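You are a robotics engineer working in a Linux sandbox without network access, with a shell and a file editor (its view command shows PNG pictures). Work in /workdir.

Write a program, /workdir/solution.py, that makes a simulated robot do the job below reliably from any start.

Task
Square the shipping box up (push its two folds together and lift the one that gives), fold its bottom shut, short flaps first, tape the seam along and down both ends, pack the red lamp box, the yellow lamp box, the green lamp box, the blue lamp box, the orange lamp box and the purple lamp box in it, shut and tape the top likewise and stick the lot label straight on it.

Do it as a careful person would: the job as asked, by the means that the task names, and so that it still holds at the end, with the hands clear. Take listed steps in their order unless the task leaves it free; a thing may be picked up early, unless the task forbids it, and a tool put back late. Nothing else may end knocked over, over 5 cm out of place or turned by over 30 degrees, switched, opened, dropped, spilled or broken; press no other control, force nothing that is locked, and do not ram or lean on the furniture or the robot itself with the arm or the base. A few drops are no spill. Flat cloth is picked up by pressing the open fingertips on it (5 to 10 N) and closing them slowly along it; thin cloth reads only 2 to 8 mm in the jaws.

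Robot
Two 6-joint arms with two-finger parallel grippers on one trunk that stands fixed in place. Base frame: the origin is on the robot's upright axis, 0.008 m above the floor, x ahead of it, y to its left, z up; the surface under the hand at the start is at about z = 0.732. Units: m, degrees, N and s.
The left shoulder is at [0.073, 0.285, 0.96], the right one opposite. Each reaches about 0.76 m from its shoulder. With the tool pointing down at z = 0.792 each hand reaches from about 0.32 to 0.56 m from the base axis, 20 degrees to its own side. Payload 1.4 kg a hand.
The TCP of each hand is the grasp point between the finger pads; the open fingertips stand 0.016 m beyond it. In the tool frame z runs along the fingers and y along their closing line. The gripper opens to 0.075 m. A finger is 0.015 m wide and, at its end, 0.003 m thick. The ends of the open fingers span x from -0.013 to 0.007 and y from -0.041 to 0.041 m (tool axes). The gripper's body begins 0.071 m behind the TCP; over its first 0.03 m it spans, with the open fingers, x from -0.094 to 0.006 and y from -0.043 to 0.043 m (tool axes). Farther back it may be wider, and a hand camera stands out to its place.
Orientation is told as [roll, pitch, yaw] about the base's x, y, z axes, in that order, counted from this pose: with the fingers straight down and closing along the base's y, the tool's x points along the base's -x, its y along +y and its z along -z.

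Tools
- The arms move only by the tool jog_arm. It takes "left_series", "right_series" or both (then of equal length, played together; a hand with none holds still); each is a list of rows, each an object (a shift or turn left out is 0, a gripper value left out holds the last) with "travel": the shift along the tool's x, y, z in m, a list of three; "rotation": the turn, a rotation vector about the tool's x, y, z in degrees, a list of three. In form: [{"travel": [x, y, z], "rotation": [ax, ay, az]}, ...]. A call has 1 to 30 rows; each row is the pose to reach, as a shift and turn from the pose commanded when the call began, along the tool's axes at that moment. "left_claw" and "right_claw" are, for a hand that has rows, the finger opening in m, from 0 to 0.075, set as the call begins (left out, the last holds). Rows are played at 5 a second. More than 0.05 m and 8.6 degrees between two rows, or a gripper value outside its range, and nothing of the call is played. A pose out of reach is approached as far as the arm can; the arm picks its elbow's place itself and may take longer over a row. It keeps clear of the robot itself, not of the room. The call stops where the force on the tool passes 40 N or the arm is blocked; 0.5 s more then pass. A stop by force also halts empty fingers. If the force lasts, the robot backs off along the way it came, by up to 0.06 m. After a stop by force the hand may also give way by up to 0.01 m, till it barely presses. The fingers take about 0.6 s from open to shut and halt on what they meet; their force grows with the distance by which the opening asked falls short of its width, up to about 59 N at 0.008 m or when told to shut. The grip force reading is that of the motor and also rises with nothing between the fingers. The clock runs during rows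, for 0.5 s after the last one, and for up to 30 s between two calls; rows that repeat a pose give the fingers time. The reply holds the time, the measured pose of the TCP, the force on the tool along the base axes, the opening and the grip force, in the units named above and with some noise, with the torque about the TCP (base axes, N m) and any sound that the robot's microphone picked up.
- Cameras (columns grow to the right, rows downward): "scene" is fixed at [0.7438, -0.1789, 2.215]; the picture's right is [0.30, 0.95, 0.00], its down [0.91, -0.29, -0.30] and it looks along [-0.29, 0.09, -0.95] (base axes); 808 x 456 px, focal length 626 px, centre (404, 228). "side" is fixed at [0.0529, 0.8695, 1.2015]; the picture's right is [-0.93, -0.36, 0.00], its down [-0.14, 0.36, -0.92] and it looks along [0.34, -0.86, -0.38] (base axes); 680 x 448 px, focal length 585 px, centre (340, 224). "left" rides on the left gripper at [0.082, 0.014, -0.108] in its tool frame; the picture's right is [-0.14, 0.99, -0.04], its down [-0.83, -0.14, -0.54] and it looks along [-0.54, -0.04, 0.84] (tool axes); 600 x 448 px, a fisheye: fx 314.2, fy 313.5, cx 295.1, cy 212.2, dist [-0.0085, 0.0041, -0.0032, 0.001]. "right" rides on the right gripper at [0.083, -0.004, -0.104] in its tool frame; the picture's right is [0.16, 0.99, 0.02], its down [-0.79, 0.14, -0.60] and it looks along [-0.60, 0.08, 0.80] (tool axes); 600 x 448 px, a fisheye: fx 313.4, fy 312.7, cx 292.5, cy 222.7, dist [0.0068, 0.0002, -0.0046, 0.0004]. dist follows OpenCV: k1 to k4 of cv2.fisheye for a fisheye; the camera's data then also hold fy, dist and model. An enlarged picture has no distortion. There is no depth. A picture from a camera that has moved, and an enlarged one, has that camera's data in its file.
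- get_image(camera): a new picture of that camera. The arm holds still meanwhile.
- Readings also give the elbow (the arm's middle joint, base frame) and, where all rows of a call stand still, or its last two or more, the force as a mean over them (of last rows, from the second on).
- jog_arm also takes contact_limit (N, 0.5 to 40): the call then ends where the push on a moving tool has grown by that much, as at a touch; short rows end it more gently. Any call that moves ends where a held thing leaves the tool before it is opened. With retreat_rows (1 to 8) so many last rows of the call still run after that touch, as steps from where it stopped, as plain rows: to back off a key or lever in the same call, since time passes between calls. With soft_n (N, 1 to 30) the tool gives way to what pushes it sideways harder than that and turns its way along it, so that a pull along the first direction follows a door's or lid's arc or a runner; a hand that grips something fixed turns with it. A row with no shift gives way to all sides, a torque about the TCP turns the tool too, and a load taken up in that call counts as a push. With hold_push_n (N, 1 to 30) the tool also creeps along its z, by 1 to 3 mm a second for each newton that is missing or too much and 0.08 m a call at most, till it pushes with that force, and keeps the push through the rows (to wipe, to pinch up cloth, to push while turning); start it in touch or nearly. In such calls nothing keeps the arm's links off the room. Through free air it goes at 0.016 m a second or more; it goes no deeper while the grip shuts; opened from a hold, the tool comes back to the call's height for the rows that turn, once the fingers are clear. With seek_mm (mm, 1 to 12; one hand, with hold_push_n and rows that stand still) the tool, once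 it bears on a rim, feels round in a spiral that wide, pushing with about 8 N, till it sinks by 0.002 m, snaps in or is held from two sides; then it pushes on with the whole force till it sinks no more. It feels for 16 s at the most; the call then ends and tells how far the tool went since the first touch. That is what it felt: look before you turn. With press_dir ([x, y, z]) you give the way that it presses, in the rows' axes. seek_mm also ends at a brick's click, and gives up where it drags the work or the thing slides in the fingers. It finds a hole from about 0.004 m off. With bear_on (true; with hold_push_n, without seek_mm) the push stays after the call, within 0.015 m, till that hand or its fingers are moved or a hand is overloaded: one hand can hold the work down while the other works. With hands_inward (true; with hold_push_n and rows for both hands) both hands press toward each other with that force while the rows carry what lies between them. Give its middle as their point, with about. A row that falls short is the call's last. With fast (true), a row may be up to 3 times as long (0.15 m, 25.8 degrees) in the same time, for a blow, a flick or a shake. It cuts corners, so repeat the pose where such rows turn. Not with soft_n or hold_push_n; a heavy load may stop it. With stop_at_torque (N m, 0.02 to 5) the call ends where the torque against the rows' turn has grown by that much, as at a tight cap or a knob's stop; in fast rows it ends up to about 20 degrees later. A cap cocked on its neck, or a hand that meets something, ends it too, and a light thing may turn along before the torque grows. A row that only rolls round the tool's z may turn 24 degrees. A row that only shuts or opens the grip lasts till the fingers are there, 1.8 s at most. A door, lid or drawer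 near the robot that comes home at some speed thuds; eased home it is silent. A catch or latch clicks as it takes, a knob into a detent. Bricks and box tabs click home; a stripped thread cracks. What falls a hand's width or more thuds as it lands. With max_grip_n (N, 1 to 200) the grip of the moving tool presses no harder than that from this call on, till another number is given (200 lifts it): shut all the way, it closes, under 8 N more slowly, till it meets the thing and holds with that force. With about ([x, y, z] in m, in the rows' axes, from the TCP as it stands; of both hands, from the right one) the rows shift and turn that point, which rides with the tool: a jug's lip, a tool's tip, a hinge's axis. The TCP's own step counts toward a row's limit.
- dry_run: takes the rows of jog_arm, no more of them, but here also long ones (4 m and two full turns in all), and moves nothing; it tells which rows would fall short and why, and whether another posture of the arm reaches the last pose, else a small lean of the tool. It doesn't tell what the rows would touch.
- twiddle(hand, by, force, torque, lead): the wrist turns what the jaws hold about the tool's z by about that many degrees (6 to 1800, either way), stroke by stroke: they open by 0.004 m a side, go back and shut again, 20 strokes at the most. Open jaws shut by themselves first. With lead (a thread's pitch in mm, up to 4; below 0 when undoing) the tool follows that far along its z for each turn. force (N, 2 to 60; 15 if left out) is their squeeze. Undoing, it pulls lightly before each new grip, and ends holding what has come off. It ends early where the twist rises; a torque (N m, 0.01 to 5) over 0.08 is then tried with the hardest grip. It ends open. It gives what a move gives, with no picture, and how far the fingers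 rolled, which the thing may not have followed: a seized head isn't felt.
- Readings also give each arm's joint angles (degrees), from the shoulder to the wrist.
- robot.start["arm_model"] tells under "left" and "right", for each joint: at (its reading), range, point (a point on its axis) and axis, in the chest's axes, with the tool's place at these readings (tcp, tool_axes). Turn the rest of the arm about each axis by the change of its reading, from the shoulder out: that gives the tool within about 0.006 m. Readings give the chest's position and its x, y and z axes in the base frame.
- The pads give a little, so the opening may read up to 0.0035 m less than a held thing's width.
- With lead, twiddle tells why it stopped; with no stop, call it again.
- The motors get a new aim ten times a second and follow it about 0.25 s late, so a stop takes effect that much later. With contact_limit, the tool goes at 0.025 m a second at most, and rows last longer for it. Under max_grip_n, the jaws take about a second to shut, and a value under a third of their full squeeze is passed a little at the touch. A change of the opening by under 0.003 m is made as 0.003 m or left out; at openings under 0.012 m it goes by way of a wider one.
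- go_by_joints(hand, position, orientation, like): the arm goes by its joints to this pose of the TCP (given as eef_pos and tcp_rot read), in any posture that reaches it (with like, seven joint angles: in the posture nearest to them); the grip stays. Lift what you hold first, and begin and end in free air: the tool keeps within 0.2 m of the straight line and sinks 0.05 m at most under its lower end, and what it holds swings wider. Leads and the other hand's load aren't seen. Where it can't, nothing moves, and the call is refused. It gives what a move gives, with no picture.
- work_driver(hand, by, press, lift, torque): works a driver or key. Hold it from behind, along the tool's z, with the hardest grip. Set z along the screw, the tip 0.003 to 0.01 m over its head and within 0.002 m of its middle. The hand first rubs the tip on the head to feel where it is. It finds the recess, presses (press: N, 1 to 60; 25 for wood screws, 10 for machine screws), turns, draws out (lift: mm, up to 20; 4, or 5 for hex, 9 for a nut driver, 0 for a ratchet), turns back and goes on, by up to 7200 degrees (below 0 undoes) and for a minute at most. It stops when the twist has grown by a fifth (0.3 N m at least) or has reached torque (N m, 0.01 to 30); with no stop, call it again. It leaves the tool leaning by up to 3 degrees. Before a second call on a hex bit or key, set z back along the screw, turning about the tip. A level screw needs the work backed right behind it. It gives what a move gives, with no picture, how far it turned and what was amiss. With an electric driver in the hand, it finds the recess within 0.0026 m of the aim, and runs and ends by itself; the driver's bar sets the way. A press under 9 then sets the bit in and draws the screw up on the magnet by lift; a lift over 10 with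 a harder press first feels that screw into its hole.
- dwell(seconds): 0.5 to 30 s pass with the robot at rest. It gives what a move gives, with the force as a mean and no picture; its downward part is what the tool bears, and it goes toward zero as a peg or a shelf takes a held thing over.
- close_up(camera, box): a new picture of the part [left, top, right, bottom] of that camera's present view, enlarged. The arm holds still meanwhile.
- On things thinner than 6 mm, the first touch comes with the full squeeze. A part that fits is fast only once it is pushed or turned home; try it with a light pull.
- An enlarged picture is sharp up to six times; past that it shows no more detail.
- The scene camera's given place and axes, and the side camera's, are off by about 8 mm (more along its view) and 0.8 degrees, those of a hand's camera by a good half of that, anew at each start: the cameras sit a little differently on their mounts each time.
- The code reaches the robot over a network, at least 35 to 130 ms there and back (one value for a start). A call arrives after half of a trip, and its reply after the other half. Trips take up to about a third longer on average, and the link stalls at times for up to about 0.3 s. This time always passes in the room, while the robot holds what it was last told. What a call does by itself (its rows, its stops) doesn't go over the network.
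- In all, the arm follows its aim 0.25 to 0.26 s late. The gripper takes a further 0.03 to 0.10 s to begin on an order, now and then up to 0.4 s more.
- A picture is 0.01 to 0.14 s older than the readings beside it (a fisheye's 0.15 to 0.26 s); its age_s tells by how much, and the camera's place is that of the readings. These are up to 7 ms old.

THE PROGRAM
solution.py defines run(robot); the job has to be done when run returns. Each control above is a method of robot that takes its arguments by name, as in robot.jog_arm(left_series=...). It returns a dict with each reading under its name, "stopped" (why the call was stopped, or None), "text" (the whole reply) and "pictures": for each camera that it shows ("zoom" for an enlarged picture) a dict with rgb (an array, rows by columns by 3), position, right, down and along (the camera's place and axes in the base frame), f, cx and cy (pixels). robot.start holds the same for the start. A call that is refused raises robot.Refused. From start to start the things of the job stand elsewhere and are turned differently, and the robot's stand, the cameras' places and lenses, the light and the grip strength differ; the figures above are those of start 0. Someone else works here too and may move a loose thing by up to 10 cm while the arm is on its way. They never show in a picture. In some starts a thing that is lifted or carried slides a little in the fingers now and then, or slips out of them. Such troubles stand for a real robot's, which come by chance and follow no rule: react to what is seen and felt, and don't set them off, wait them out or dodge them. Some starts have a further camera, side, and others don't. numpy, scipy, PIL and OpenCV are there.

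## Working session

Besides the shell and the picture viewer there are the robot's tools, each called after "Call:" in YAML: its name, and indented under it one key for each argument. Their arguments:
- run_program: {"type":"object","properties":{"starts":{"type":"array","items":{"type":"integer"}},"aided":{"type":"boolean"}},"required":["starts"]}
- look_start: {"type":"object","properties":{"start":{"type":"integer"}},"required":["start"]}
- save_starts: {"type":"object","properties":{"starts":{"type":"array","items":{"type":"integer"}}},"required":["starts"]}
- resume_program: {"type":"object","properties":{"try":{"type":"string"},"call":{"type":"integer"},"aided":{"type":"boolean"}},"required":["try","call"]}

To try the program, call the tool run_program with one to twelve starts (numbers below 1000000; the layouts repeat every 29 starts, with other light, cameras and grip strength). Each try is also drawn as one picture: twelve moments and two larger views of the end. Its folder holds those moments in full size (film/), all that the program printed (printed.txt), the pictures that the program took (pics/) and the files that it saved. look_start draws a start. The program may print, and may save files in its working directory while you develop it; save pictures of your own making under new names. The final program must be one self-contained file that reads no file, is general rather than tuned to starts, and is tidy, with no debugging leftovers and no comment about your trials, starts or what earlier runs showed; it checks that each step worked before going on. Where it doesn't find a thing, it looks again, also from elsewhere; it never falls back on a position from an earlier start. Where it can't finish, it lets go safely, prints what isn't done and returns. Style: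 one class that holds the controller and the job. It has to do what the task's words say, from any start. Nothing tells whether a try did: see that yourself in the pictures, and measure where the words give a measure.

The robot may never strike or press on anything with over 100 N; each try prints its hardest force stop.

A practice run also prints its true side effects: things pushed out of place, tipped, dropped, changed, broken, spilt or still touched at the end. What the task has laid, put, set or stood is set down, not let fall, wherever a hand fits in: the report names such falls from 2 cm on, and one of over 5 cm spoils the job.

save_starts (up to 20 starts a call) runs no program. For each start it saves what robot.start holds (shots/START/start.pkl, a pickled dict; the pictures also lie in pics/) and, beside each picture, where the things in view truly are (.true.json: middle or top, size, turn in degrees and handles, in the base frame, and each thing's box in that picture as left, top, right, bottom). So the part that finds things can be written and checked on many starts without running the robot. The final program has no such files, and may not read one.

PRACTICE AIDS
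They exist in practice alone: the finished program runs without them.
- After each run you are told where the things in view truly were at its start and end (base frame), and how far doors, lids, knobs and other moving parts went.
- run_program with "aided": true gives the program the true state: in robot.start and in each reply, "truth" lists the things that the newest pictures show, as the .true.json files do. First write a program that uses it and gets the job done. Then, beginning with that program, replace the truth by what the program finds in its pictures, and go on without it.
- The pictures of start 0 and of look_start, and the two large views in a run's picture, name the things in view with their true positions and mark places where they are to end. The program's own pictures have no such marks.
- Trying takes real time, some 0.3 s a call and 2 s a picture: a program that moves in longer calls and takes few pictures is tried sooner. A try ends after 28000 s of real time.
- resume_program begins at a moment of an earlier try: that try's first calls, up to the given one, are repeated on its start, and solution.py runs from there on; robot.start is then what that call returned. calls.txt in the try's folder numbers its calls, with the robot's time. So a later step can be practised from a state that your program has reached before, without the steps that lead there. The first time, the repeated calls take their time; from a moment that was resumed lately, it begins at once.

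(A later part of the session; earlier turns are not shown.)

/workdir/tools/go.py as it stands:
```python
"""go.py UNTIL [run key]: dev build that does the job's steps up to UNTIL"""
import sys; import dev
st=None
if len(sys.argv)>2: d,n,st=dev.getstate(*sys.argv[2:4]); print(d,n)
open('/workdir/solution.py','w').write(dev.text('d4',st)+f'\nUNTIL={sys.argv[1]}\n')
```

```bash
cd /workdir/tools && ../py go.py 19 && wc -l ../solution.py ../src/*.py
```

```text
  2310 ../solution.py
   187 ../src/00_head.py
   196 ../src/10_kin.py
   203 ../src/20_motion.py
   225 ../src/30_vision.py
    67 ../src/35_shapes.py
    86 ../src/38_calib.py
   182 ../src/40_survey.py
   190 ../src/50_gun.py
   197 ../src/55_square.py
   127 ../src/60_flaps.py
   242 ../src/65_tape.py
    47 ../src/70_turn.py
   120 ../src/75_pack.py
    83 ../src/80_label.py
    60 ../src/90_job.py
     3 ../src/99_end.py
  4525 total
```

```bash
cd /workdir && ls runs | tail -5 && tail -5 solution.py
```

```text
138_start208
138_start209
138_start210
138_start211
138_start212
    s.done=getattr(s,'done',0)
    for i,(what,step) in list(enumerate(s.steps()))[s.done:UNTIL]:
        t=time.process_time(); s.see_through(step); s.done=i+1; s.mark(f's{i+1}'); P('   done:',what,'cpu',round(time.process_time()-t))

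UNTIL=19
```

Call:
run_program:
  starts: [197,203,213,214,215,216,217,218,219,220,221,222]
  aided: true

```text
start 197: the program ran to its end; ended at 627 s after 289 calls; force stops 0; side effects: the hand isn't clear of small carton; picture: runs/139_start197/film.png
truly, at the start (base frame, m): shipping box middle [0.568, 0.148, 0.751], turned -121.0 degrees; red lamp box middle [0.73, -0.129, 0.792], turned -106.0 degrees; shipping box inside top [0.525, 0.174, 0.828], turned -121.0 degrees; yellow lamp box middle [0.415, -0.121, 0.792], turned -74.0 degrees; green lamp box middle [0.561, -0.339, 0.792], turned -98.0 degrees; blue lamp box middle [0.601, -0.173, 0.792], turned 29.0 degrees; orange lamp box middle [0.47, -0.193, 0.792], turned -64.0 degrees; purple lamp box middle [0.419, -0.292, 0.792], turned 19.0 degrees; lot label middle [0.531, 0.581, 0.824], turned -98.0 degrees; shipping box back bottom flap middle [0.41, 0.069, 0.76], turned to 0.0 degrees (shut 90.0, open 0.0); shipping box right bottom flap middle [0.395, 0.037, 0.754], turned to -0.0 degrees (shut 90.0, open 0.0); shipping box front bottom flap middle [0.487, 0.197, 0.751], turned to 0.0 degrees (shut 90.0, open 0.0); shipping box left bottom flap middle [0.509, 0.225, 0.758], turned to 0.0 degrees (shut 90.0, open 0.0); shipping box back wall middle [0.49, 0.02, 0.76], turned to 178.0 degrees (shut 90.0, open 0.0); shipping box right wall middle [0.471, -0.01, 0.754], turned to 2.0 degrees (shut 90.0, open 0.0); shipping box left wall middle [0.586, 0.178, 0.758], turned to 2.0 degrees (shut 90.0, open 0.0)
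truly, at the end (base frame, m): shipping box middle [0.501, 0.03, 0.807], turned -63.0 degrees; red lamp box middle [0.73, -0.129, 0.792], turned -106.0 degrees; shipping box inside top [0.433, -0.005, 0.757], turned -63.0 degrees; yellow lamp box middle [0.468, -0.353, 0.792], turned 20.0 degrees; green lamp box middle [0.561, -0.339, 0.792], turned -98.0 degrees; blue lamp box middle [0.601, -0.173, 0.792], turned 29.0 degrees; orange lamp box middle [0.47, -0.193, 0.792], turned -64.0 degrees; purple lamp box middle [0.419, -0.292, 0.792], turned 19.0 degrees; lot label middle [0.531, 0.581, 0.824], turned -98.0 degrees; shipping box right top flap middle [0.486, -0.107, 0.897], turned to 0.3 degrees (shut 90.0, open 0.0); shipping box right wall middle [0.486, -0.108, 0.807], turned to 87.4 degrees (shut 90.0, open 0.0); shipping box front top flap middle [0.5, 0.029, 0.901], turned to 1.1 degrees (shut 90.0, open 0.0); sealed stock case middle [0.907, -0.326, 0.834], turned -83.0 degrees; shipping box right bottom flap middle [0.467, -0.075, 0.755], turned to 89.9 degrees (shut 90.0, open 0.0); box leaflet middle [0.852, 0.138, 0.882], turned -87.0 degrees; shipping box front bottom flap middle [0.467, 0.012, 0.751], turned to 90.2 degrees (shut 90.0, open 0.0)
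truly, parts that move: shipping box back bottom flap turns from 90 (shut) to 0 (open) degrees: 0 at the start, -5.4 to 90.3 on the way, 90.2 at the end; shipping box right bottom flap turns from 90 (shut) to 0 (open) degrees: -0 at the start, -0 to 108.4 on the way, 89.9 at the end; shipping box front bottom flap turns from 90 (shut) to 0 (open) degrees: 0 at the start, -3.9 to 90.3 on the way, 90.2 at the end; shipping box left bottom flap turns from 90 (shut) to 0 (open) degrees: 0 at the start, 0 to 110.3 on the way, 89.9 at the end; shipping box back wall turns from 90 (shut) to 0 (open) degrees: 178 at the start, 45 to 178 on the way, 92.6 at the end; shipping box right wall turns from 90 (shut) to 0 (open) degrees: 2 at the start, 2 to 91.7 on the way, 87.4 at the end; shipping box left wall turns from 90 (shut) to 0 (open) degrees: 2 at the start, 2 to 135 on the way, 87.4 at the end; shipping box back top flap turns from 90 (shut) to 0 (open) degrees: 0 at the start, 0 to 1.2 on the way, 1.2 at the end

start 203: the program ran to its end; ended at 1141 s after 555 calls; force stops 0; side effects: none; picture: runs/139_start203/film.png
truly, at the start (base frame, m): shipping box middle [0.376, 0.024, 0.733], turned -95.0 degrees; red lamp box middle [0.451, -0.424, 0.774], turned 109.0 degrees; shipping box inside top [0.327, 0.028, 0.81], turned -95.0 degrees; yellow lamp box middle [0.371, -0.567, 0.774], turned -118.0 degrees; green lamp box middle [0.291, -0.366, 0.774], turned -100.0 degrees; blue lamp box middle [0.374, -0.293, 0.774], turned -75.0 degrees; orange lamp box middle [0.566, -0.272, 0.774], turned 73.0 degrees; purple lamp box middle [0.455, -0.336, 0.774], turned -155.0 degrees; lot label middle [0.386, 0.468, 0.806], turned -91.0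 degrees; shipping box left bottom flap middle [0.289, 0.066, 0.74], turned to 0.0 degrees (shut 90.0, open 0.0); shipping box front bottom flap middle [0.283, 0.032, 0.733], turned to 0.0 degrees (shut 90.0, open 0.0); shipping box left wall middle [0.379, 0.059, 0.74], turned to 2.0 degrees (shut 90.0, open 0.0); shipping box back bottom flap middle [0.271, -0.118, 0.742], turned to 0.0 degrees (shut 90.0, open 0.0); shipping box back wall middle [0.364, -0.125, 0.742], turned to 178.0 degrees (shut 90.0, open 0.0); shipping box left top flap middle [0.469, 0.052, 0.74], turned to 0.0 degrees (shut 90.0, open 0.0); shipping box front top flap middle [0.47, 0.017, 0.733], turned to 0.0 degrees (shut 90.0, open 0.0)
truly, at the end (base frame, m): shipping box middle [0.498, -0.04, 0.789], turned -62.0 degrees; red lamp box middle [0.439, 0.006, 0.781], turned 29.0 degrees; shipping box inside top [0.431, -0.076, 0.739], turned -62.0 degrees; yellow lamp box middle [0.509, -0.122, 0.781], turned 27.0 degrees; green lamp box middle [0.476, -0.057, 0.777], turned 30.0 degrees; blue lamp box middle [0.385, -0.025, 0.781], turned 117.0 degrees; orange lamp box middle [0.452, -0.149, 0.781], turned -62.0 degrees; purple lamp box middle [0.417, -0.085, 0.778], turned -61.0 degrees; lot label middle [0.466, -0.061, 0.846], turned -152.0 degrees; shipping box back top flap middle [0.399, -0.098, 0.844], turned to 90.2 degrees (shut 90.0, open 0.0); shipping box back wall middle [0.365, -0.116, 0.789], turned to 92.1 degrees (shut 90.0, open 0.0); shipping box right top flap middle [0.465, -0.144, 0.841], turned to 89.9 degrees (shut 90.0, open 0.0); shipping box left top flap middle [0.399, -0.012, 0.841], turned to 89.9 degrees (shut 90.0, open 0.0); shipping box front top flap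 middle [0.465, -0.058, 0.844], turned to 90.2 degrees (shut 90.0, open 0.0); shipping box right wall middle [0.484, -0.177, 0.789], turned to 87.9 degrees (shut 90.0, open 0.0); shipping box back bottom flap middle [0.399, -0.098, 0.733], turned to 90.0 degrees (shut 90.0, open 0.0)
truly, parts that move: shipping box left bottom flap turns from 90 (shut) to 0 (open) degrees: 0 at the start, 0 to 108.8 on the way, 89.7 at the end; shipping box front bottom flap turns from 90 (shut) to 0 (open) degrees: 0 at the start, -3.7 to 90.3 on the way, 90 at the end; shipping box left wall turns from 90 (shut) to 0 (open) degrees: 2 at the start, 2 to 135 on the way, 87.9 at the end; shipping box back bottom flap turns from 90 (shut) to 0 (open) degrees: 0 at the start, -10.4 to 90.3 on the way, 90 at the end; shipping box back wall turns from 90 (shut) to 0 (open) degrees: 178 at the start, 45 to 178 on the way, 92.1 at the end; shipping box left top flap turns from 90 (shut) to 0 (open) degrees: 0 at the start, 0 to 99.4 on the way, 89.9 at the end; shipping box front top flap turns from 90 (shut) to 0 (open) degrees: 0 at the start, -0.6 to 90.3 on the way, 90.2 at the end; shipping box back top flap turns from 90 (shut) to 0 (open) degrees: 0 at the start, -4.8 to 90.3 on the way, 90.2 at the end

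start 213: the program ran to its end; ended at 357 s after 177 calls; force stops 0; side effects: none; picture: runs/139_start213/film.png
truly, at the start (base frame, m): red lamp box middle [0.346, -0.217, 0.775], turned 84.0 degrees; shipping box inside top [0.373, 0.165, 0.811], turned -112.0 degrees; yellow lamp box middle [0.43, -0.211, 0.775], turned -143.0 degrees; green lamp box middle [0.424, -0.406, 0.775], turned -8.0 degrees; blue lamp box middle [0.454, -0.281, 0.775], turned -24.0 degrees; orange lamp box middle [0.378, -0.344, 0.775], turned 153.0 degrees; purple lamp box middle [0.572, -0.337, 0.775], turned 121.0 degrees; lot label middle [0.335, 0.534, 0.808], turned -76.0 degrees; shipping box back bottom flap middle [0.275, 0.043, 0.743], turned to 0.0 degrees (shut 90.0, open 0.0); shipping box right bottom flap middle [0.265, 0.009, 0.737], turned to -0.0 degrees (shut 90.0, open 0.0); shipping box back wall middle [0.362, 0.008, 0.743], turned to 178.0 degrees (shut 90.0, open 0.0); shipping box right wall middle [0.348, -0.025, 0.737], turned to 2.0 degrees (shut 90.0, open 0.0); shipping box front bottom flap middle [0.332, 0.182, 0.734], turned to 0.0 degrees (shut 90.0, open 0.0); shipping box left bottom flap middle [0.349, 0.213, 0.741], turned to 0.0 degrees (shut 90.0, open 0.0); shipping box back top flap middle [0.449, -0.028, 0.743], turned to 0.0 degrees (shut 90.0, open 0.0); shipping box right top flap middle [0.432, -0.059, 0.737], turned to -0.0 degrees (shut 90.0, open 0.0)
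truly, at the end (base frame, m): shipping box middle [0.366, 0.346, 0.846], turned 22.0 degrees; red lamp box middle [0.346, -0.217, 0.775], turned 84.0 degrees; shipping box inside top [0.418, 0.421, 0.841], turned 22.0 degrees; yellow lamp box middle [0.348, -0.45, 0.775], turned -58.0 degrees; green lamp box middle [0.424, -0.406, 0.775], turned -8.0 degrees; blue lamp box middle [0.454, -0.281, 0.775], turned -24.0 degrees; orange lamp box middle [0.378, -0.344, 0.775], turned 153.0 degrees; purple lamp box middle [0.572, -0.337, 0.775], turned 121.0 degrees; lot label middle [0.335, 0.534, 0.807], turned -76.0 degrees; shipping box back top flap middle [0.543, 0.318, 0.846], turned to 1.2 degrees (shut 90.0, open 0.0); label feeder middle [0.372, 0.544, 0.77], turned -76.0 degrees; shipping box front top flap middle [0.402, 0.26, 0.846], turned to 0.9 degrees (shut 90.0, open 0.0); shipping box back bottom flap middle [0.473, 0.492, 0.846], turned to -1.4 degrees (shut 90.0, open 0.0); shipping box right top flap middle [0.478, 0.295, 0.957], turned to 0.2 degrees (shut 90.0, open 0.0); shipping box front bottom flap middle [0.329, 0.432, 0.846], turned to -1.5 degrees (shut 90.0, open 0.0); shipping box left top flap middle [0.465, 0.289, 0.735], turned to 1.0 degrees (shut 90.0, open 0.0)
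truly, parts that move: shipping box back bottom flap turns from 90 (shut) to 0 (open) degrees: 0 at the start, -10.3 to 0.3 on the way, -1.4 at the end; shipping box right bottom flap turns from 90 (shut) to 0 (open) degrees: -0 at the start, -5.9 to 65.7 on the way, -5.9 at the end; shipping box back wall turns from 90 (shut) to 0 (open) degrees: 178 at the start, 45 to 178 on the way, 92.9 at the end; shipping box right wall turns from 90 (shut) to 0 (open) degrees: 2 at the start, 2 to 135 on the way, 87.1 at the end; shipping box front bottom flap turns from 90 (shut) to 0 (open) degrees: 0 at the start, -2.1 to 4.5 on the way, -1.5 at the end; shipping box left bottom flap turns from 90 (shut) to 0 (open) degrees: 0 at the start, 0 to 96.8 on the way, 59.3 at the end; shipping box back top flap turns from 90 (shut) to 0 (open) degrees: 0 at the start, 0 to 1.3 on the way, 1.2 at the end; shipping box right top flap turns from 90 (shut) to 0 (open) degrees: -0 at the start, -0 to 0.2 on the way, 0.2 at the end

start 214: the program ran to its end; ended at 1189 s after 560 calls; force stops 0; side effects: none; picture: runs/139_start214/film.png
truly, at the start (base frame, m): shipping box middle [0.525, 0.162, 0.736], turned -76.0 degrees; red lamp box middle [0.637, -0.26, 0.777], turned -153.0 degrees; shipping box inside top [0.477, 0.15, 0.813], turned -76.0 degrees; yellow lamp box middle [0.473, -0.367, 0.777], turned -10.0 degrees; green lamp box middle [0.449, -0.21, 0.777], turned 64.0 degrees; blue lamp box middle [0.513, -0.487, 0.777], turned -11.0 degrees; orange lamp box middle [0.625, -0.17, 0.777], turned -23.0 degrees; purple lamp box middle [0.511, -0.153, 0.777], turned 23.0 degrees; lot label middle [0.405, 0.54, 0.809], turned -106.0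 degrees; shipping box left bottom flap middle [0.429, 0.175, 0.742], turned to 0.0 degrees (shut 90.0, open 0.0); shipping box front bottom flap middle [0.434, 0.14, 0.736], turned to 0.0 degrees (shut 90.0, open 0.0); shipping box back bottom flap middle [0.469, -0.006, 0.745], turned to 0.0 degrees (shut 90.0, open 0.0); shipping box left wall middle [0.517, 0.196, 0.742], turned to 2.0 degrees (shut 90.0, open 0.0); shipping box right bottom flap middle [0.481, -0.039, 0.738], turned to -0.0 degrees (shut 90.0, open 0.0); shipping box back wall middle [0.56, 0.017, 0.745], turned to 178.0 degrees (shut 90.0, open 0.0); shipping box left top flap middle [0.604, 0.218, 0.742], turned to 0.0 degrees (shut 90.0, open 0.0)
truly, at the end (base frame, m): shipping box middle [0.54, 0.013, 0.791], turned -66.0 degrees; red lamp box middle [0.482, 0.054, 0.784], turned -68.0 degrees; shipping box inside top [0.47, -0.019, 0.742], turned -66.0 degrees; yellow lamp box middle [0.542, -0.058, 0.784], turned -156.0 degrees; green lamp box middle [0.514, 0.0, 0.78], turned -155.0 degrees; blue lamp box middle [0.425, 0.035, 0.784], turned -157.0 degrees; orange lamp box middle [0.484, -0.085, 0.784], turned 114.0 degrees; purple lamp box middle [0.454, -0.023, 0.78], turned 25.0 degrees; lot label middle [0.505, -0.004, 0.849], turned -156.0 degrees; label feeder middle [0.441, 0.529, 0.772], turned -106.0 degrees
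truly, parts that move: shipping box left bottom flap turns from 90 (shut) to 0 (open) degrees: 0 at the start, 0 to 110 on the way, 89.7 at the end; shipping box front bottom flap turns from 90 (shut) to 0 (open) degrees: 0 at the start, -5.9 to 90.3 on the way, 90 at the end; shipping box back bottom flap turns from 90 (shut) to 0 (open) degrees: 0 at the start, -5.5 to 90.3 on the way, 90 at the end; shipping box left wall turns from 90 (shut) to 0 (open) degrees: 2 at the start, 2 to 135 on the way, 88.9 at the end; shipping box right bottom flap turns from 90 (shut) to 0 (open) degrees: -0 at the start, -0 to 106.1 on the way, 89.8 at the end; shipping box back wall turns from 90 (shut) to 0 (open) degrees: 178 at the start, 45 to 178 on the way, 91.1 at the end; shipping box left top flap turns from 90 (shut) to 0 (open) degrees: 0 at the start, 0 to 96.1 on the way, 89.9 at the end; shipping box front top flap turns from 90 (shut) to 0 (open) degrees: 0 at the start, -0.5 to 90.3 on the way, 90.2 at the end

start 215: the program ran to its end; ended at 1075 s after 516 calls; force stops 0; side effects: none; picture: runs/139_start215/film.png
truly, at the start (base frame, m): red lamp box middle [0.315, -0.213, 0.776], turned 60.0 degrees; shipping box inside top [0.416, 0.074, 0.812], turned -85.0 degrees; yellow lamp box middle [0.327, -0.452, 0.776], turned -15.0 degrees; green lamp box middle [0.514, -0.405, 0.776], turned 123.0 degrees; blue lamp box middle [0.414, -0.378, 0.776], turned -27.0 degrees; orange lamp box middle [0.525, -0.317, 0.776], turned -42.0 degrees; purple lamp box middle [0.426, -0.268, 0.776], turned -40.0 degrees; lot label middle [0.468, 0.44, 0.809], turned -95.0 degrees; shipping box left bottom flap middle [0.373, 0.106, 0.742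], turned to 0.0 degrees (shut 90.0, open 0.0); shipping box front bottom flap middle [0.372, 0.07, 0.735], turned to 0.0 degrees (shut 90.0, open 0.0); shipping box back bottom flap middle [0.385, -0.079, 0.744], turned to 0.0 degrees (shut 90.0, open 0.0); shipping box right bottom flap middle [0.393, -0.113, 0.738], turned to -0.0 degrees (shut 90.0, open 0.0); shipping box left wall middle [0.462, 0.114, 0.742], turned to 2.0 degrees (shut 90.0, open 0.0); shipping box right wall middle [0.482, -0.106, 0.738], turned to 2.0 degrees (shut 90.0, open 0.0); shipping box back wall middle [0.479, -0.07, 0.744], turned to 178.0 degrees (shut 90.0, open 0.0); shipping box left top flap middle [0.552, 0.122, 0.742], turned to 0.0 degrees (shut 90.0, open 0.0)
truly, at the end (base frame, m): shipping box middle [0.52, 0.013, 0.791], turned -70.0 degrees; red lamp box middle [0.474, 0.065, 0.783], turned 18.0 degrees; shipping box inside top [0.448, -0.013, 0.741], turned -70.0 degrees; yellow lamp box middle [0.521, -0.066, 0.783], turned 108.0 degrees; green lamp box middle [0.498, -0.001, 0.779], turned -161.0 degrees; blue lamp box middle [0.408, 0.042, 0.783], turned -162.0 degrees; orange lamp box middle [0.457, -0.085, 0.783], turned 18.0 degrees; purple lamp box middle [0.432, -0.022, 0.779], turned 22.0 degrees; lot label middle [0.484, 0.003, 0.849], turned -159.0 degrees; shipping box back top flap middle [0.413, -0.029, 0.847], turned to 90.2 degrees (shut 90.0, open 0.0); shipping box right top flap middle [0.473, -0.084, 0.843], turned to 89.9 degrees (shut 90.0, open 0.0); shipping box back wall middle [0.377, -0.042, 0.791], turned to 91.2 degrees (shut 90.0, open 0.0); shipping box right wall middle [0.487, -0.12, 0.791], turned to 88.8 degrees (shut 90.0,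 open 0.0); shipping box front top flap middle [0.484, 0.0, 0.847], turned to 90.2 degrees (shut 90.0, open 0.0); shipping box left top flap middle [0.424, 0.055, 0.843], turned to 89.9 degrees (shut 90.0, open 0.0); shipping box back bottom flap middle [0.413, -0.029, 0.735], turned to 90.0 degrees (shut 90.0, open 0.0)
truly, parts that move: shipping box left bottom flap turns from 90 (shut) to 0 (open) degrees: 0 at the start, 0 to 108.9 on the way, 89.7 at the end; shipping box front bottom flap turns from 90 (shut) to 0 (open) degrees: 0 at the start, -5.7 to 90.3 on the way, 90 at the end; shipping box back bottom flap turns from 90 (shut) to 0 (open) degrees: 0 at the start, -5.7 to 90.3 on the way, 90 at the end; shipping box right bottom flap turns from 90 (shut) to 0 (open) degrees: -0 at the start, -0 to 106.2 on the way, 89.7 at the end; shipping box left wall turns from 90 (shut) to 0 (open) degrees: 2 at the start, 2 to 135 on the way, 88.8 at the end; shipping box right wall turns from 90 (shut) to 0 (open) degrees: 2 at the start, 2 to 135 on the way, 88.8 at the end; shipping box back wall turns from 90 (shut) to 0 (open) degrees: 178 at the start, 45 to 178 on the way, 91.2 at the end; shipping box left top flap turns from 90 (shut) to 0 (open) degrees: 0 at the start, 0 to 99.2 on the way, 89.9 at the end

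start 216: the program ran to its end; ended at 1177 s after 552 calls; force stops 0; side effects: none; picture: runs/139_start216/film.png
truly, at the start (base frame, m): red lamp box middle [0.411, -0.474, 0.772], turned -100.0 degrees; shipping box inside top [0.443, 0.154, 0.81], turned -84.0 degrees; yellow lamp box middle [0.412, -0.155, 0.772], turned -158.0 degrees; green lamp box middle [0.445, -0.269, 0.772], turned -144.0 degrees; blue lamp box middle [0.621, -0.353, 0.772], turned -103.0 degrees; orange lamp box middle [0.554, -0.19, 0.772], turned 78.0 degrees; purple lamp box middle [0.459, -0.352, 0.772], turned -163.0 degrees; lot label middle [0.495, 0.534, 0.806], turned -66.0 degrees; shipping box back bottom flap middle [0.414, 0.0, 0.742], turned to 0.0 degrees (shut 90.0, open 0.0); shipping box front bottom flap middle [0.399, 0.149, 0.733], turned to 0.0 degrees (shut 90.0, open 0.0); shipping box left bottom flap middle [0.399, 0.185, 0.74], turned to 0.0 degrees (shut 90.0, open 0.0); shipping box right bottom flap middle [0.422, -0.034, 0.736], turned to -0.0 degrees (shut 90.0, open 0.0); shipping box back wall middle [0.508, 0.01, 0.742], turned to 178.0 degrees (shut 90.0, open 0.0); shipping box right wall middle [0.511, -0.025, 0.736], turned to 2.0 degrees (shut 90.0, open 0.0); shipping box left wall middle [0.488, 0.194, 0.74], turned to 2.0 degrees (shut 90.0, open 0.0); shipping box back top flap middle [0.601, 0.02, 0.742], turned to 0.0 degrees (shut 90.0, open 0.0)
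truly, at the end (base frame, m): shipping box middle [0.505, 0.098, 0.789], turned -61.0 degrees; red lamp box middle [0.445, 0.138, 0.779], turned -152.0 degrees; shipping box inside top [0.438, 0.06, 0.739], turned -61.0 degrees; yellow lamp box middle [0.515, 0.022, 0.779], turned -61.0 degrees; green lamp box middle [0.479, 0.081, 0.776], turned -61.0 degrees; blue lamp box middle [0.391, 0.107, 0.779], turned 118.0 degrees; orange lamp box middle [0.457, -0.005, 0.779], turned 118.0 degrees; purple lamp box middle [0.422, 0.054, 0.776], turned -61.0 degrees; lot label middle [0.473, 0.077, 0.846], turned -150.0 degrees; shipping box left top flap middle [0.403, 0.124, 0.841], turned to 89.9 degrees (shut 90.0, open 0.0); shipping box left wall middle [0.384, 0.157, 0.789], turned to 89.0 degrees (shut 90.0, open 0.0); blue tape gun middle [0.461, 0.377, 0.76], turned -3.0 degrees; shipping box right top flap middle [0.475, -0.005, 0.841], turned to 89.9 degrees (shut 90.0, open 0.0); shipping box back top flap middle [0.406, 0.039, 0.844], turned to 90.2 degrees (shut 90.0, open 0.0); shipping box back wall middle [0.373, 0.02, 0.789], turned to 91.0 degrees (shut 90.0, open 0.0); shipping box right wall middle [0.494, -0.038, 0.789], turned to 89.0 degrees (shut 90.0, open 0.0)
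truly, parts that move: shipping box back bottom flap turns from 90 (shut) to 0 (open) degrees: 0 at the start, -7.2 to 90.3 on the way, 90 at the end; shipping box front bottom flap turns from 90 (shut) to 0 (open) degrees: 0 at the start, -5.1 to 90.3 on the way, 90 at the end; shipping box left bottom flap turns from 90 (shut) to 0 (open) degrees: 0 at the start, 0 to 108 on the way, 89.7 at the end; shipping box right bottom flap turns from 90 (shut) to 0 (open) degrees: -0 at the start, -0 to 108.7 on the way, 89.7 at the end; shipping box back wall turns from 90 (shut) to 0 (open) degrees: 178 at the start, 45 to 178 on the way, 91 at the end; shipping box right wall turns from 90 (shut) to 0 (open) degrees: 2 at the start, 2 to 135 on the way, 89 at the end; shipping box left wall turns from 90 (shut) to 0 (open) degrees: 2 at the start, 2 to 135 on the way, 89 at the end; shipping box back top flap turns from 90 (shut) to 0 (open) degrees: 0 at the start, -5.4 to 90.3 on the way, 90.2 at the end

start 217: the program ran to its end; ended at 456 s after 221 calls; force stops 0; side effects: small carton back bottom is still touched; small carton front bottom is still touched; picture: runs/139_start217/film.png
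truly, at the start (base frame, m): red lamp box middle [0.452, -0.467, 0.78], turned 172.0 degrees; shipping box inside top [0.472, -0.066, 0.816], turned -90.0 degrees; yellow lamp box middle [0.341, -0.311, 0.78], turned 48.0 degrees; green lamp box middle [0.332, -0.506, 0.78], turned -105.0 degrees; blue lamp box middle [0.542, -0.489, 0.78], turned 118.0 degrees; orange lamp box middle [0.336, -0.582, 0.78], turned 62.0 degrees; purple lamp box middle [0.587, -0.393, 0.78], turned 124.0 degrees; lot label middle [0.502, 0.366, 0.812], turned -84.0 degrees; shipping box left bottom flap middle [0.431, -0.031, 0.745], turned to 0.0 degrees (shut 90.0, open 0.0); shipping box front bottom flap middle [0.427, -0.066, 0.739], turned to 0.0 degrees (shut 90.0, open 0.0); shipping box back bottom flap middle [0.427, -0.216, 0.748], turned to 0.0 degrees (shut 90.0, open 0.0); shipping box left wall middle [0.521, -0.031, 0.745], turned to 2.0 degrees (shut 90.0, open 0.0); shipping box right bottom flap middle [0.431, -0.251, 0.742], turned to -0.0 degrees (shut 90.0, open 0.0); blue tape gun middle [0.497, 0.184, 0.766], turned -6.0 degrees; shipping box back wall middle [0.521, -0.216, 0.748], turned to 178.0 degrees (shut 90.0, open 0.0); shipping box right wall middle [0.521, -0.252, 0.742], turned to 2.0 degrees (shut 90.0, open 0.0)
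truly, at the end (base frame, m): shipping box middle [0.379, 0.024, 0.869], turned -72.0 degrees; red lamp box middle [0.452, -0.467, 0.78], turned 172.0 degrees; shipping box inside top [0.452, 0.048, 0.918], turned -72.0 degrees; yellow lamp box middle [0.341, -0.311, 0.78], turned 48.0 degrees; green lamp box middle [0.332, -0.506, 0.78], turned -105.0 degrees; blue lamp box middle [0.542, -0.489, 0.78], turned 118.0 degrees; orange lamp box middle [0.336, -0.582, 0.78], turned 62.0 degrees; purple lamp box middle [0.587, -0.393, 0.78], turned 124.0 degrees; lot label middle [0.502, 0.366, 0.812], turned -84.0 degrees; shipping box back bottom flap middle [0.491, 0.054, 0.924], turned to 90.3 degrees (shut 90.0, open 0.0); shipping box front bottom flap middle [0.415, 0.036, 0.925], turned to 88.3 degrees (shut 90.0, open 0.0); shipping box right bottom flap middle [0.478, -0.025, 0.92], turned to 90.0 degrees (shut 90.0, open 0.0); shipping box left bottom flap middle [0.428, 0.114, 0.92], turned to 90.0 degrees (shut 90.0, open 0.0); shipping box back wall middle [0.527, 0.066, 0.869], turned to 92.6 degrees (shut 90.0, open 0.0); blue tape gun middle [0.663, 0.186, 0.766], turned -82.0 degrees; shipping box right wall middle [0.488, -0.061, 0.869], turned to 87.4 degrees (shut 90.0, open 0.0)
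truly, parts that move: shipping box left bottom flap turns from 90 (shut) to 0 (open) degrees: 0 at the start, 0 to 107.8 on the way, 90 at the end; shipping box front bottom flap turns from 90 (shut) to 0 (open) degrees: 0 at the start, -6.3 to 90.3 on the way, 88.3 at the end; shipping box back bottom flap turns from 90 (shut) to 0 (open) degrees: 0 at the start, -5.9 to 90.3 on the way, 90.3 at the end; shipping box left wall turns from 90 (shut) to 0 (open) degrees: 2 at the start, 2 to 135 on the way, 87.4 at the end; shipping box right bottom flap turns from 90 (shut) to 0 (open) degrees: -0 at the start, -0 to 108.2 on the way, 90 at the end; shipping box back wall turns from 90 (shut) to 0 (open) degrees: 178 at the start, 45 to 178 on the way, 92.6 at the end; shipping box right wall turns from 90 (shut) to 0 (open) degrees: 2 at the start, 2 to 135 on the way, 87.4 at the end; shipping box left top flap turns from 90 (shut) to 0 (open) degrees: 0 at the start, 0 to 0.9 on the way, 0.9 at the end

start 218: the program ran to its end; ended at 1195 s after 554 calls; force stops 0; side effects: none; picture: runs/139_start218/film.png
truly, at the start (base frame, m): shipping box middle [0.545, -0.013, 0.743], turned -109.0 degrees; red lamp box middle [0.448, -0.561, 0.784], turned 107.0 degrees; shipping box inside top [0.498, 0.002, 0.819], turned -109.0 degrees; yellow lamp box middle [0.503, -0.453, 0.784], turned 8.0 degrees; green lamp box middle [0.374, -0.39, 0.784], turned -173.0 degrees; blue lamp box middle [0.366, -0.522, 0.784], turned -105.0 degrees; orange lamp box middle [0.546, -0.329, 0.784], turned -45.0 degrees; purple lamp box middle [0.454, -0.312, 0.784], turned -55.0 degrees; lot label middle [0.59, 0.384, 0.816], turned -104.0 degrees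; shipping box back bottom flap middle [0.408, -0.126, 0.752], turned to 0.0 degrees (shut 90.0, open 0.0); shipping box right bottom flap middle [0.401, -0.16, 0.745], turned to -0.0 degrees (shut 90.0, open 0.0); shipping box front bottom flap middle [0.456, 0.016, 0.743], turned to 0.0 degrees (shut 90.0, open 0.0); shipping box left bottom flap middle [0.471, 0.049, 0.749], turned to 0.0 degrees (shut 90.0, open 0.0); shipping box back wall middle [0.497, -0.156, 0.752], turned to 178.0 degrees (shut 90.0, open 0.0); shipping box left wall middle [0.556, 0.02, 0.749], turned to 2.0 degrees (shut 90.0, open 0.0); shipping box back top flap middle [0.586, -0.185, 0.752], turned to 0.0 degrees (shut 90.0, open 0.0)
truly, at the end (base frame, m): shipping box middle [0.541, 0.021, 0.798], turned -65.0 degrees; red lamp box middle [0.484, 0.065, 0.791], turned 24.0 degrees; shipping box inside top [0.471, -0.011, 0.749], turned -65.0 degrees; yellow lamp box middle [0.543, -0.051, 0.791], turned -156.0 degrees; green lamp box middle [0.508, 0.006, 0.787], turned -155.0 degrees; blue lamp box middle [0.426, 0.037, 0.791], turned 114.0 degrees; orange lamp box middle [0.484, -0.079, 0.791], turned -156.0 degrees; purple lamp box middle [0.454, -0.02, 0.787], turned 25.0 degrees; lot label middle [0.503, 0.005, 0.856], turned -155.0 degrees
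truly, parts that move: shipping box back bottom flap turns from 90 (shut) to 0 (open) degrees: 0 at the start, -3.9 to 90.3 on the way, 90 at the end; shipping box right bottom flap turns from 90 (shut) to 0 (open) degrees: -0 at the start, -0 to 108 on the way, 89.7 at the end; shipping box front bottom flap turns from 90 (shut) to 0 (open) degrees: 0 at the start, -5.2 to 90.3 on the way, 90 at the end; shipping box left bottom flap turns from 90 (shut) to 0 (open) degrees: 0 at the start, 0 to 108 on the way, 89.7 at the end; shipping box back wall turns from 90 (shut) to 0 (open) degrees: 178 at the start, 45 to 178 on the way, 91.2 at the end; shipping box left wall turns from 90 (shut) to 0 (open) degrees: 2 at the start, 2 to 135 on the way, 88.8 at the end; shipping box back top flap turns from 90 (shut) to 0 (open) degrees: 0 at the start, -5.4 to 90.3 on the way, 90.2 at the end; shipping box left top flap turns from 90 (shut) to 0 (open) degrees: 0 at the start, 0 to 98.6 on the way, 89.9 at the end

start 219: the program ran to its end; ended at 1249 s after 567 calls; force stops 0; side effects: none; picture: runs/139_start219/film.png
truly, at the start (base frame, m): shipping box middle [0.458, 0.165, 0.748], turned -70.0 degrees; red lamp box middle [0.509, -0.27, 0.789], turned 140.0 degrees; shipping box inside top [0.412, 0.148, 0.825], turned -70.0 degrees; yellow lamp box middle [0.393, -0.291, 0.789], turned 3.0 degrees; green lamp box middle [0.585, -0.236, 0.789], turned -48.0 degrees; blue lamp box middle [0.571, -0.153, 0.789], turned 124.0 degrees; orange lamp box middle [0.437, -0.18, 0.789], turned 125.0 degrees; purple lamp box middle [0.373, -0.131, 0.789], turned -71.0 degrees; lot label middle [0.361, 0.6, 0.821], turned -93.0 degrees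; shipping box left bottom flap middle [0.362, 0.167, 0.754], turned to 0.0 degrees (shut 90.0, open 0.0); shipping box front bottom flap middle [0.37, 0.133, 0.748], turned to 0.0 degrees (shut 90.0, open 0.0); shipping box left wall middle [0.446, 0.198, 0.754], turned to 2.0 degrees (shut 90.0, open 0.0); shipping box back bottom flap middle [0.421, -0.008, 0.757], turned to 0.0 degrees (shut 90.0, open 0.0); shipping box right bottom flap middle [0.437, -0.04, 0.751], turned to -0.0 degrees (shut 90.0, open 0.0); shipping box back wall middle [0.509, 0.024, 0.757], turned to 178.0 degrees (shut 90.0, open 0.0); shipping box left top flap middle [0.531, 0.229, 0.754], turned to 0.0 degrees (shut 90.0, open 0.0)
truly, at the end (base frame, m): shipping box middle [0.508, 0.094, 0.804], turned -64.0 degrees; red lamp box middle [0.451, 0.136, 0.797], turned 116.0 degrees; shipping box inside top [0.439, 0.06, 0.754], turned -64.0 degrees; yellow lamp box middle [0.513, 0.019, 0.797], turned 117.0 degrees; green lamp box middle [0.484, 0.078, 0.793], turned 119.0 degrees; blue lamp box middle [0.395, 0.114, 0.797], turned 26.0 degrees; orange lamp box middle [0.455, -0.009, 0.797], turned 115.0 degrees; purple lamp box middle [0.426, 0.051, 0.793], turned 117.0 degrees; lot label middle [0.472, 0.077, 0.861], turned -154.0 degrees; shipping box left top flap middle [0.409, 0.124, 0.855], turned to 89.9 degrees (shut 90.0, open 0.0); shipping box left wall middle [0.391, 0.158, 0.804], turned to 88.1 degrees (shut 90.0, open 0.0); shipping box right top flap middle [0.472, -0.009, 0.855], turned to 89.9 degrees (shut 90.0, open 0.0)
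truly, parts that move: shipping box left bottom flap turns from 90 (shut) to 0 (open) degrees: 0 at the start, 0 to 108.8 on the way, 89.7 at the end; shipping box front bottom flap turns from 90 (shut) to 0 (open) degrees: 0 at the start, -3.7 to 90.3 on the way, 90 at the end; shipping box left wall turns from 90 (shut) to 0 (open) degrees: 2 at the start, 2 to 135 on the way, 88.1 at the end; shipping box back bottom flap turns from 90 (shut) to 0 (open) degrees: 0 at the start, -5 to 90.3 on the way, 90 at the end; shipping box right bottom flap turns from 90 (shut) to 0 (open) degrees: -0 at the start, -0 to 107 on the way, 89.8 at the end; shipping box back wall turns from 90 (shut) to 0 (open) degrees: 178 at the start, 45 to 178 on the way, 91.9 at the end; shipping box left top flap turns from 90 (shut) to 0 (open) degrees: 0 at the start, 0 to 96.8 on the way, 89.9 at the end; shipping box front top flap turns from 90 (shut) to 0 (open) degrees: 0 at the start, -0.4 to 90.3 on the way, 90.2 at the end

start 220: the program ran to its end; ended at 1191 s after 553 calls; force stops 0; side effects: none; picture: runs/139_start220/film.png
truly, at the start (base frame, m): red lamp box middle [0.6, -0.232, 0.787], turned -146.0 degrees; shipping box inside top [0.456, 0.149, 0.824], turned -86.0 degrees; yellow lamp box middle [0.384, -0.202, 0.787], turned 75.0 degrees; green lamp box middle [0.462, -0.434, 0.787], turned 131.0 degrees; blue lamp box middle [0.529, -0.375, 0.787], turned -83.0 degrees; orange lamp box middle [0.399, -0.304, 0.787], turned -175.0 degrees; purple lamp box middle [0.49, -0.188, 0.787], turned -64.0 degrees; lot label middle [0.462, 0.494, 0.82], turned -90.0 degrees; shipping box back bottom flap middle [0.422, -0.004, 0.756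], turned to 0.0 degrees (shut 90.0, open 0.0); shipping box front bottom flap middle [0.412, 0.146, 0.747], turned to 0.0 degrees (shut 90.0, open 0.0); shipping box left bottom flap middle [0.413, 0.181, 0.754], turned to 0.0 degrees (shut 90.0, open 0.0); shipping box right bottom flap middle [0.428, -0.039, 0.75], turned to -0.0 degrees (shut 90.0, open 0.0); shipping box back wall middle [0.515, 0.002, 0.756], turned to 178.0 degrees (shut 90.0, open 0.0); shipping box left wall middle [0.503, 0.187, 0.754], turned to 2.0 degrees (shut 90.0, open 0.0); shipping box right wall middle [0.518, -0.033, 0.75], turned to 2.0 degrees (shut 90.0, open 0.0); shipping box right top flap middle [0.607, -0.027, 0.75], turned to -0.0 degrees (shut 90.0, open 0.0)
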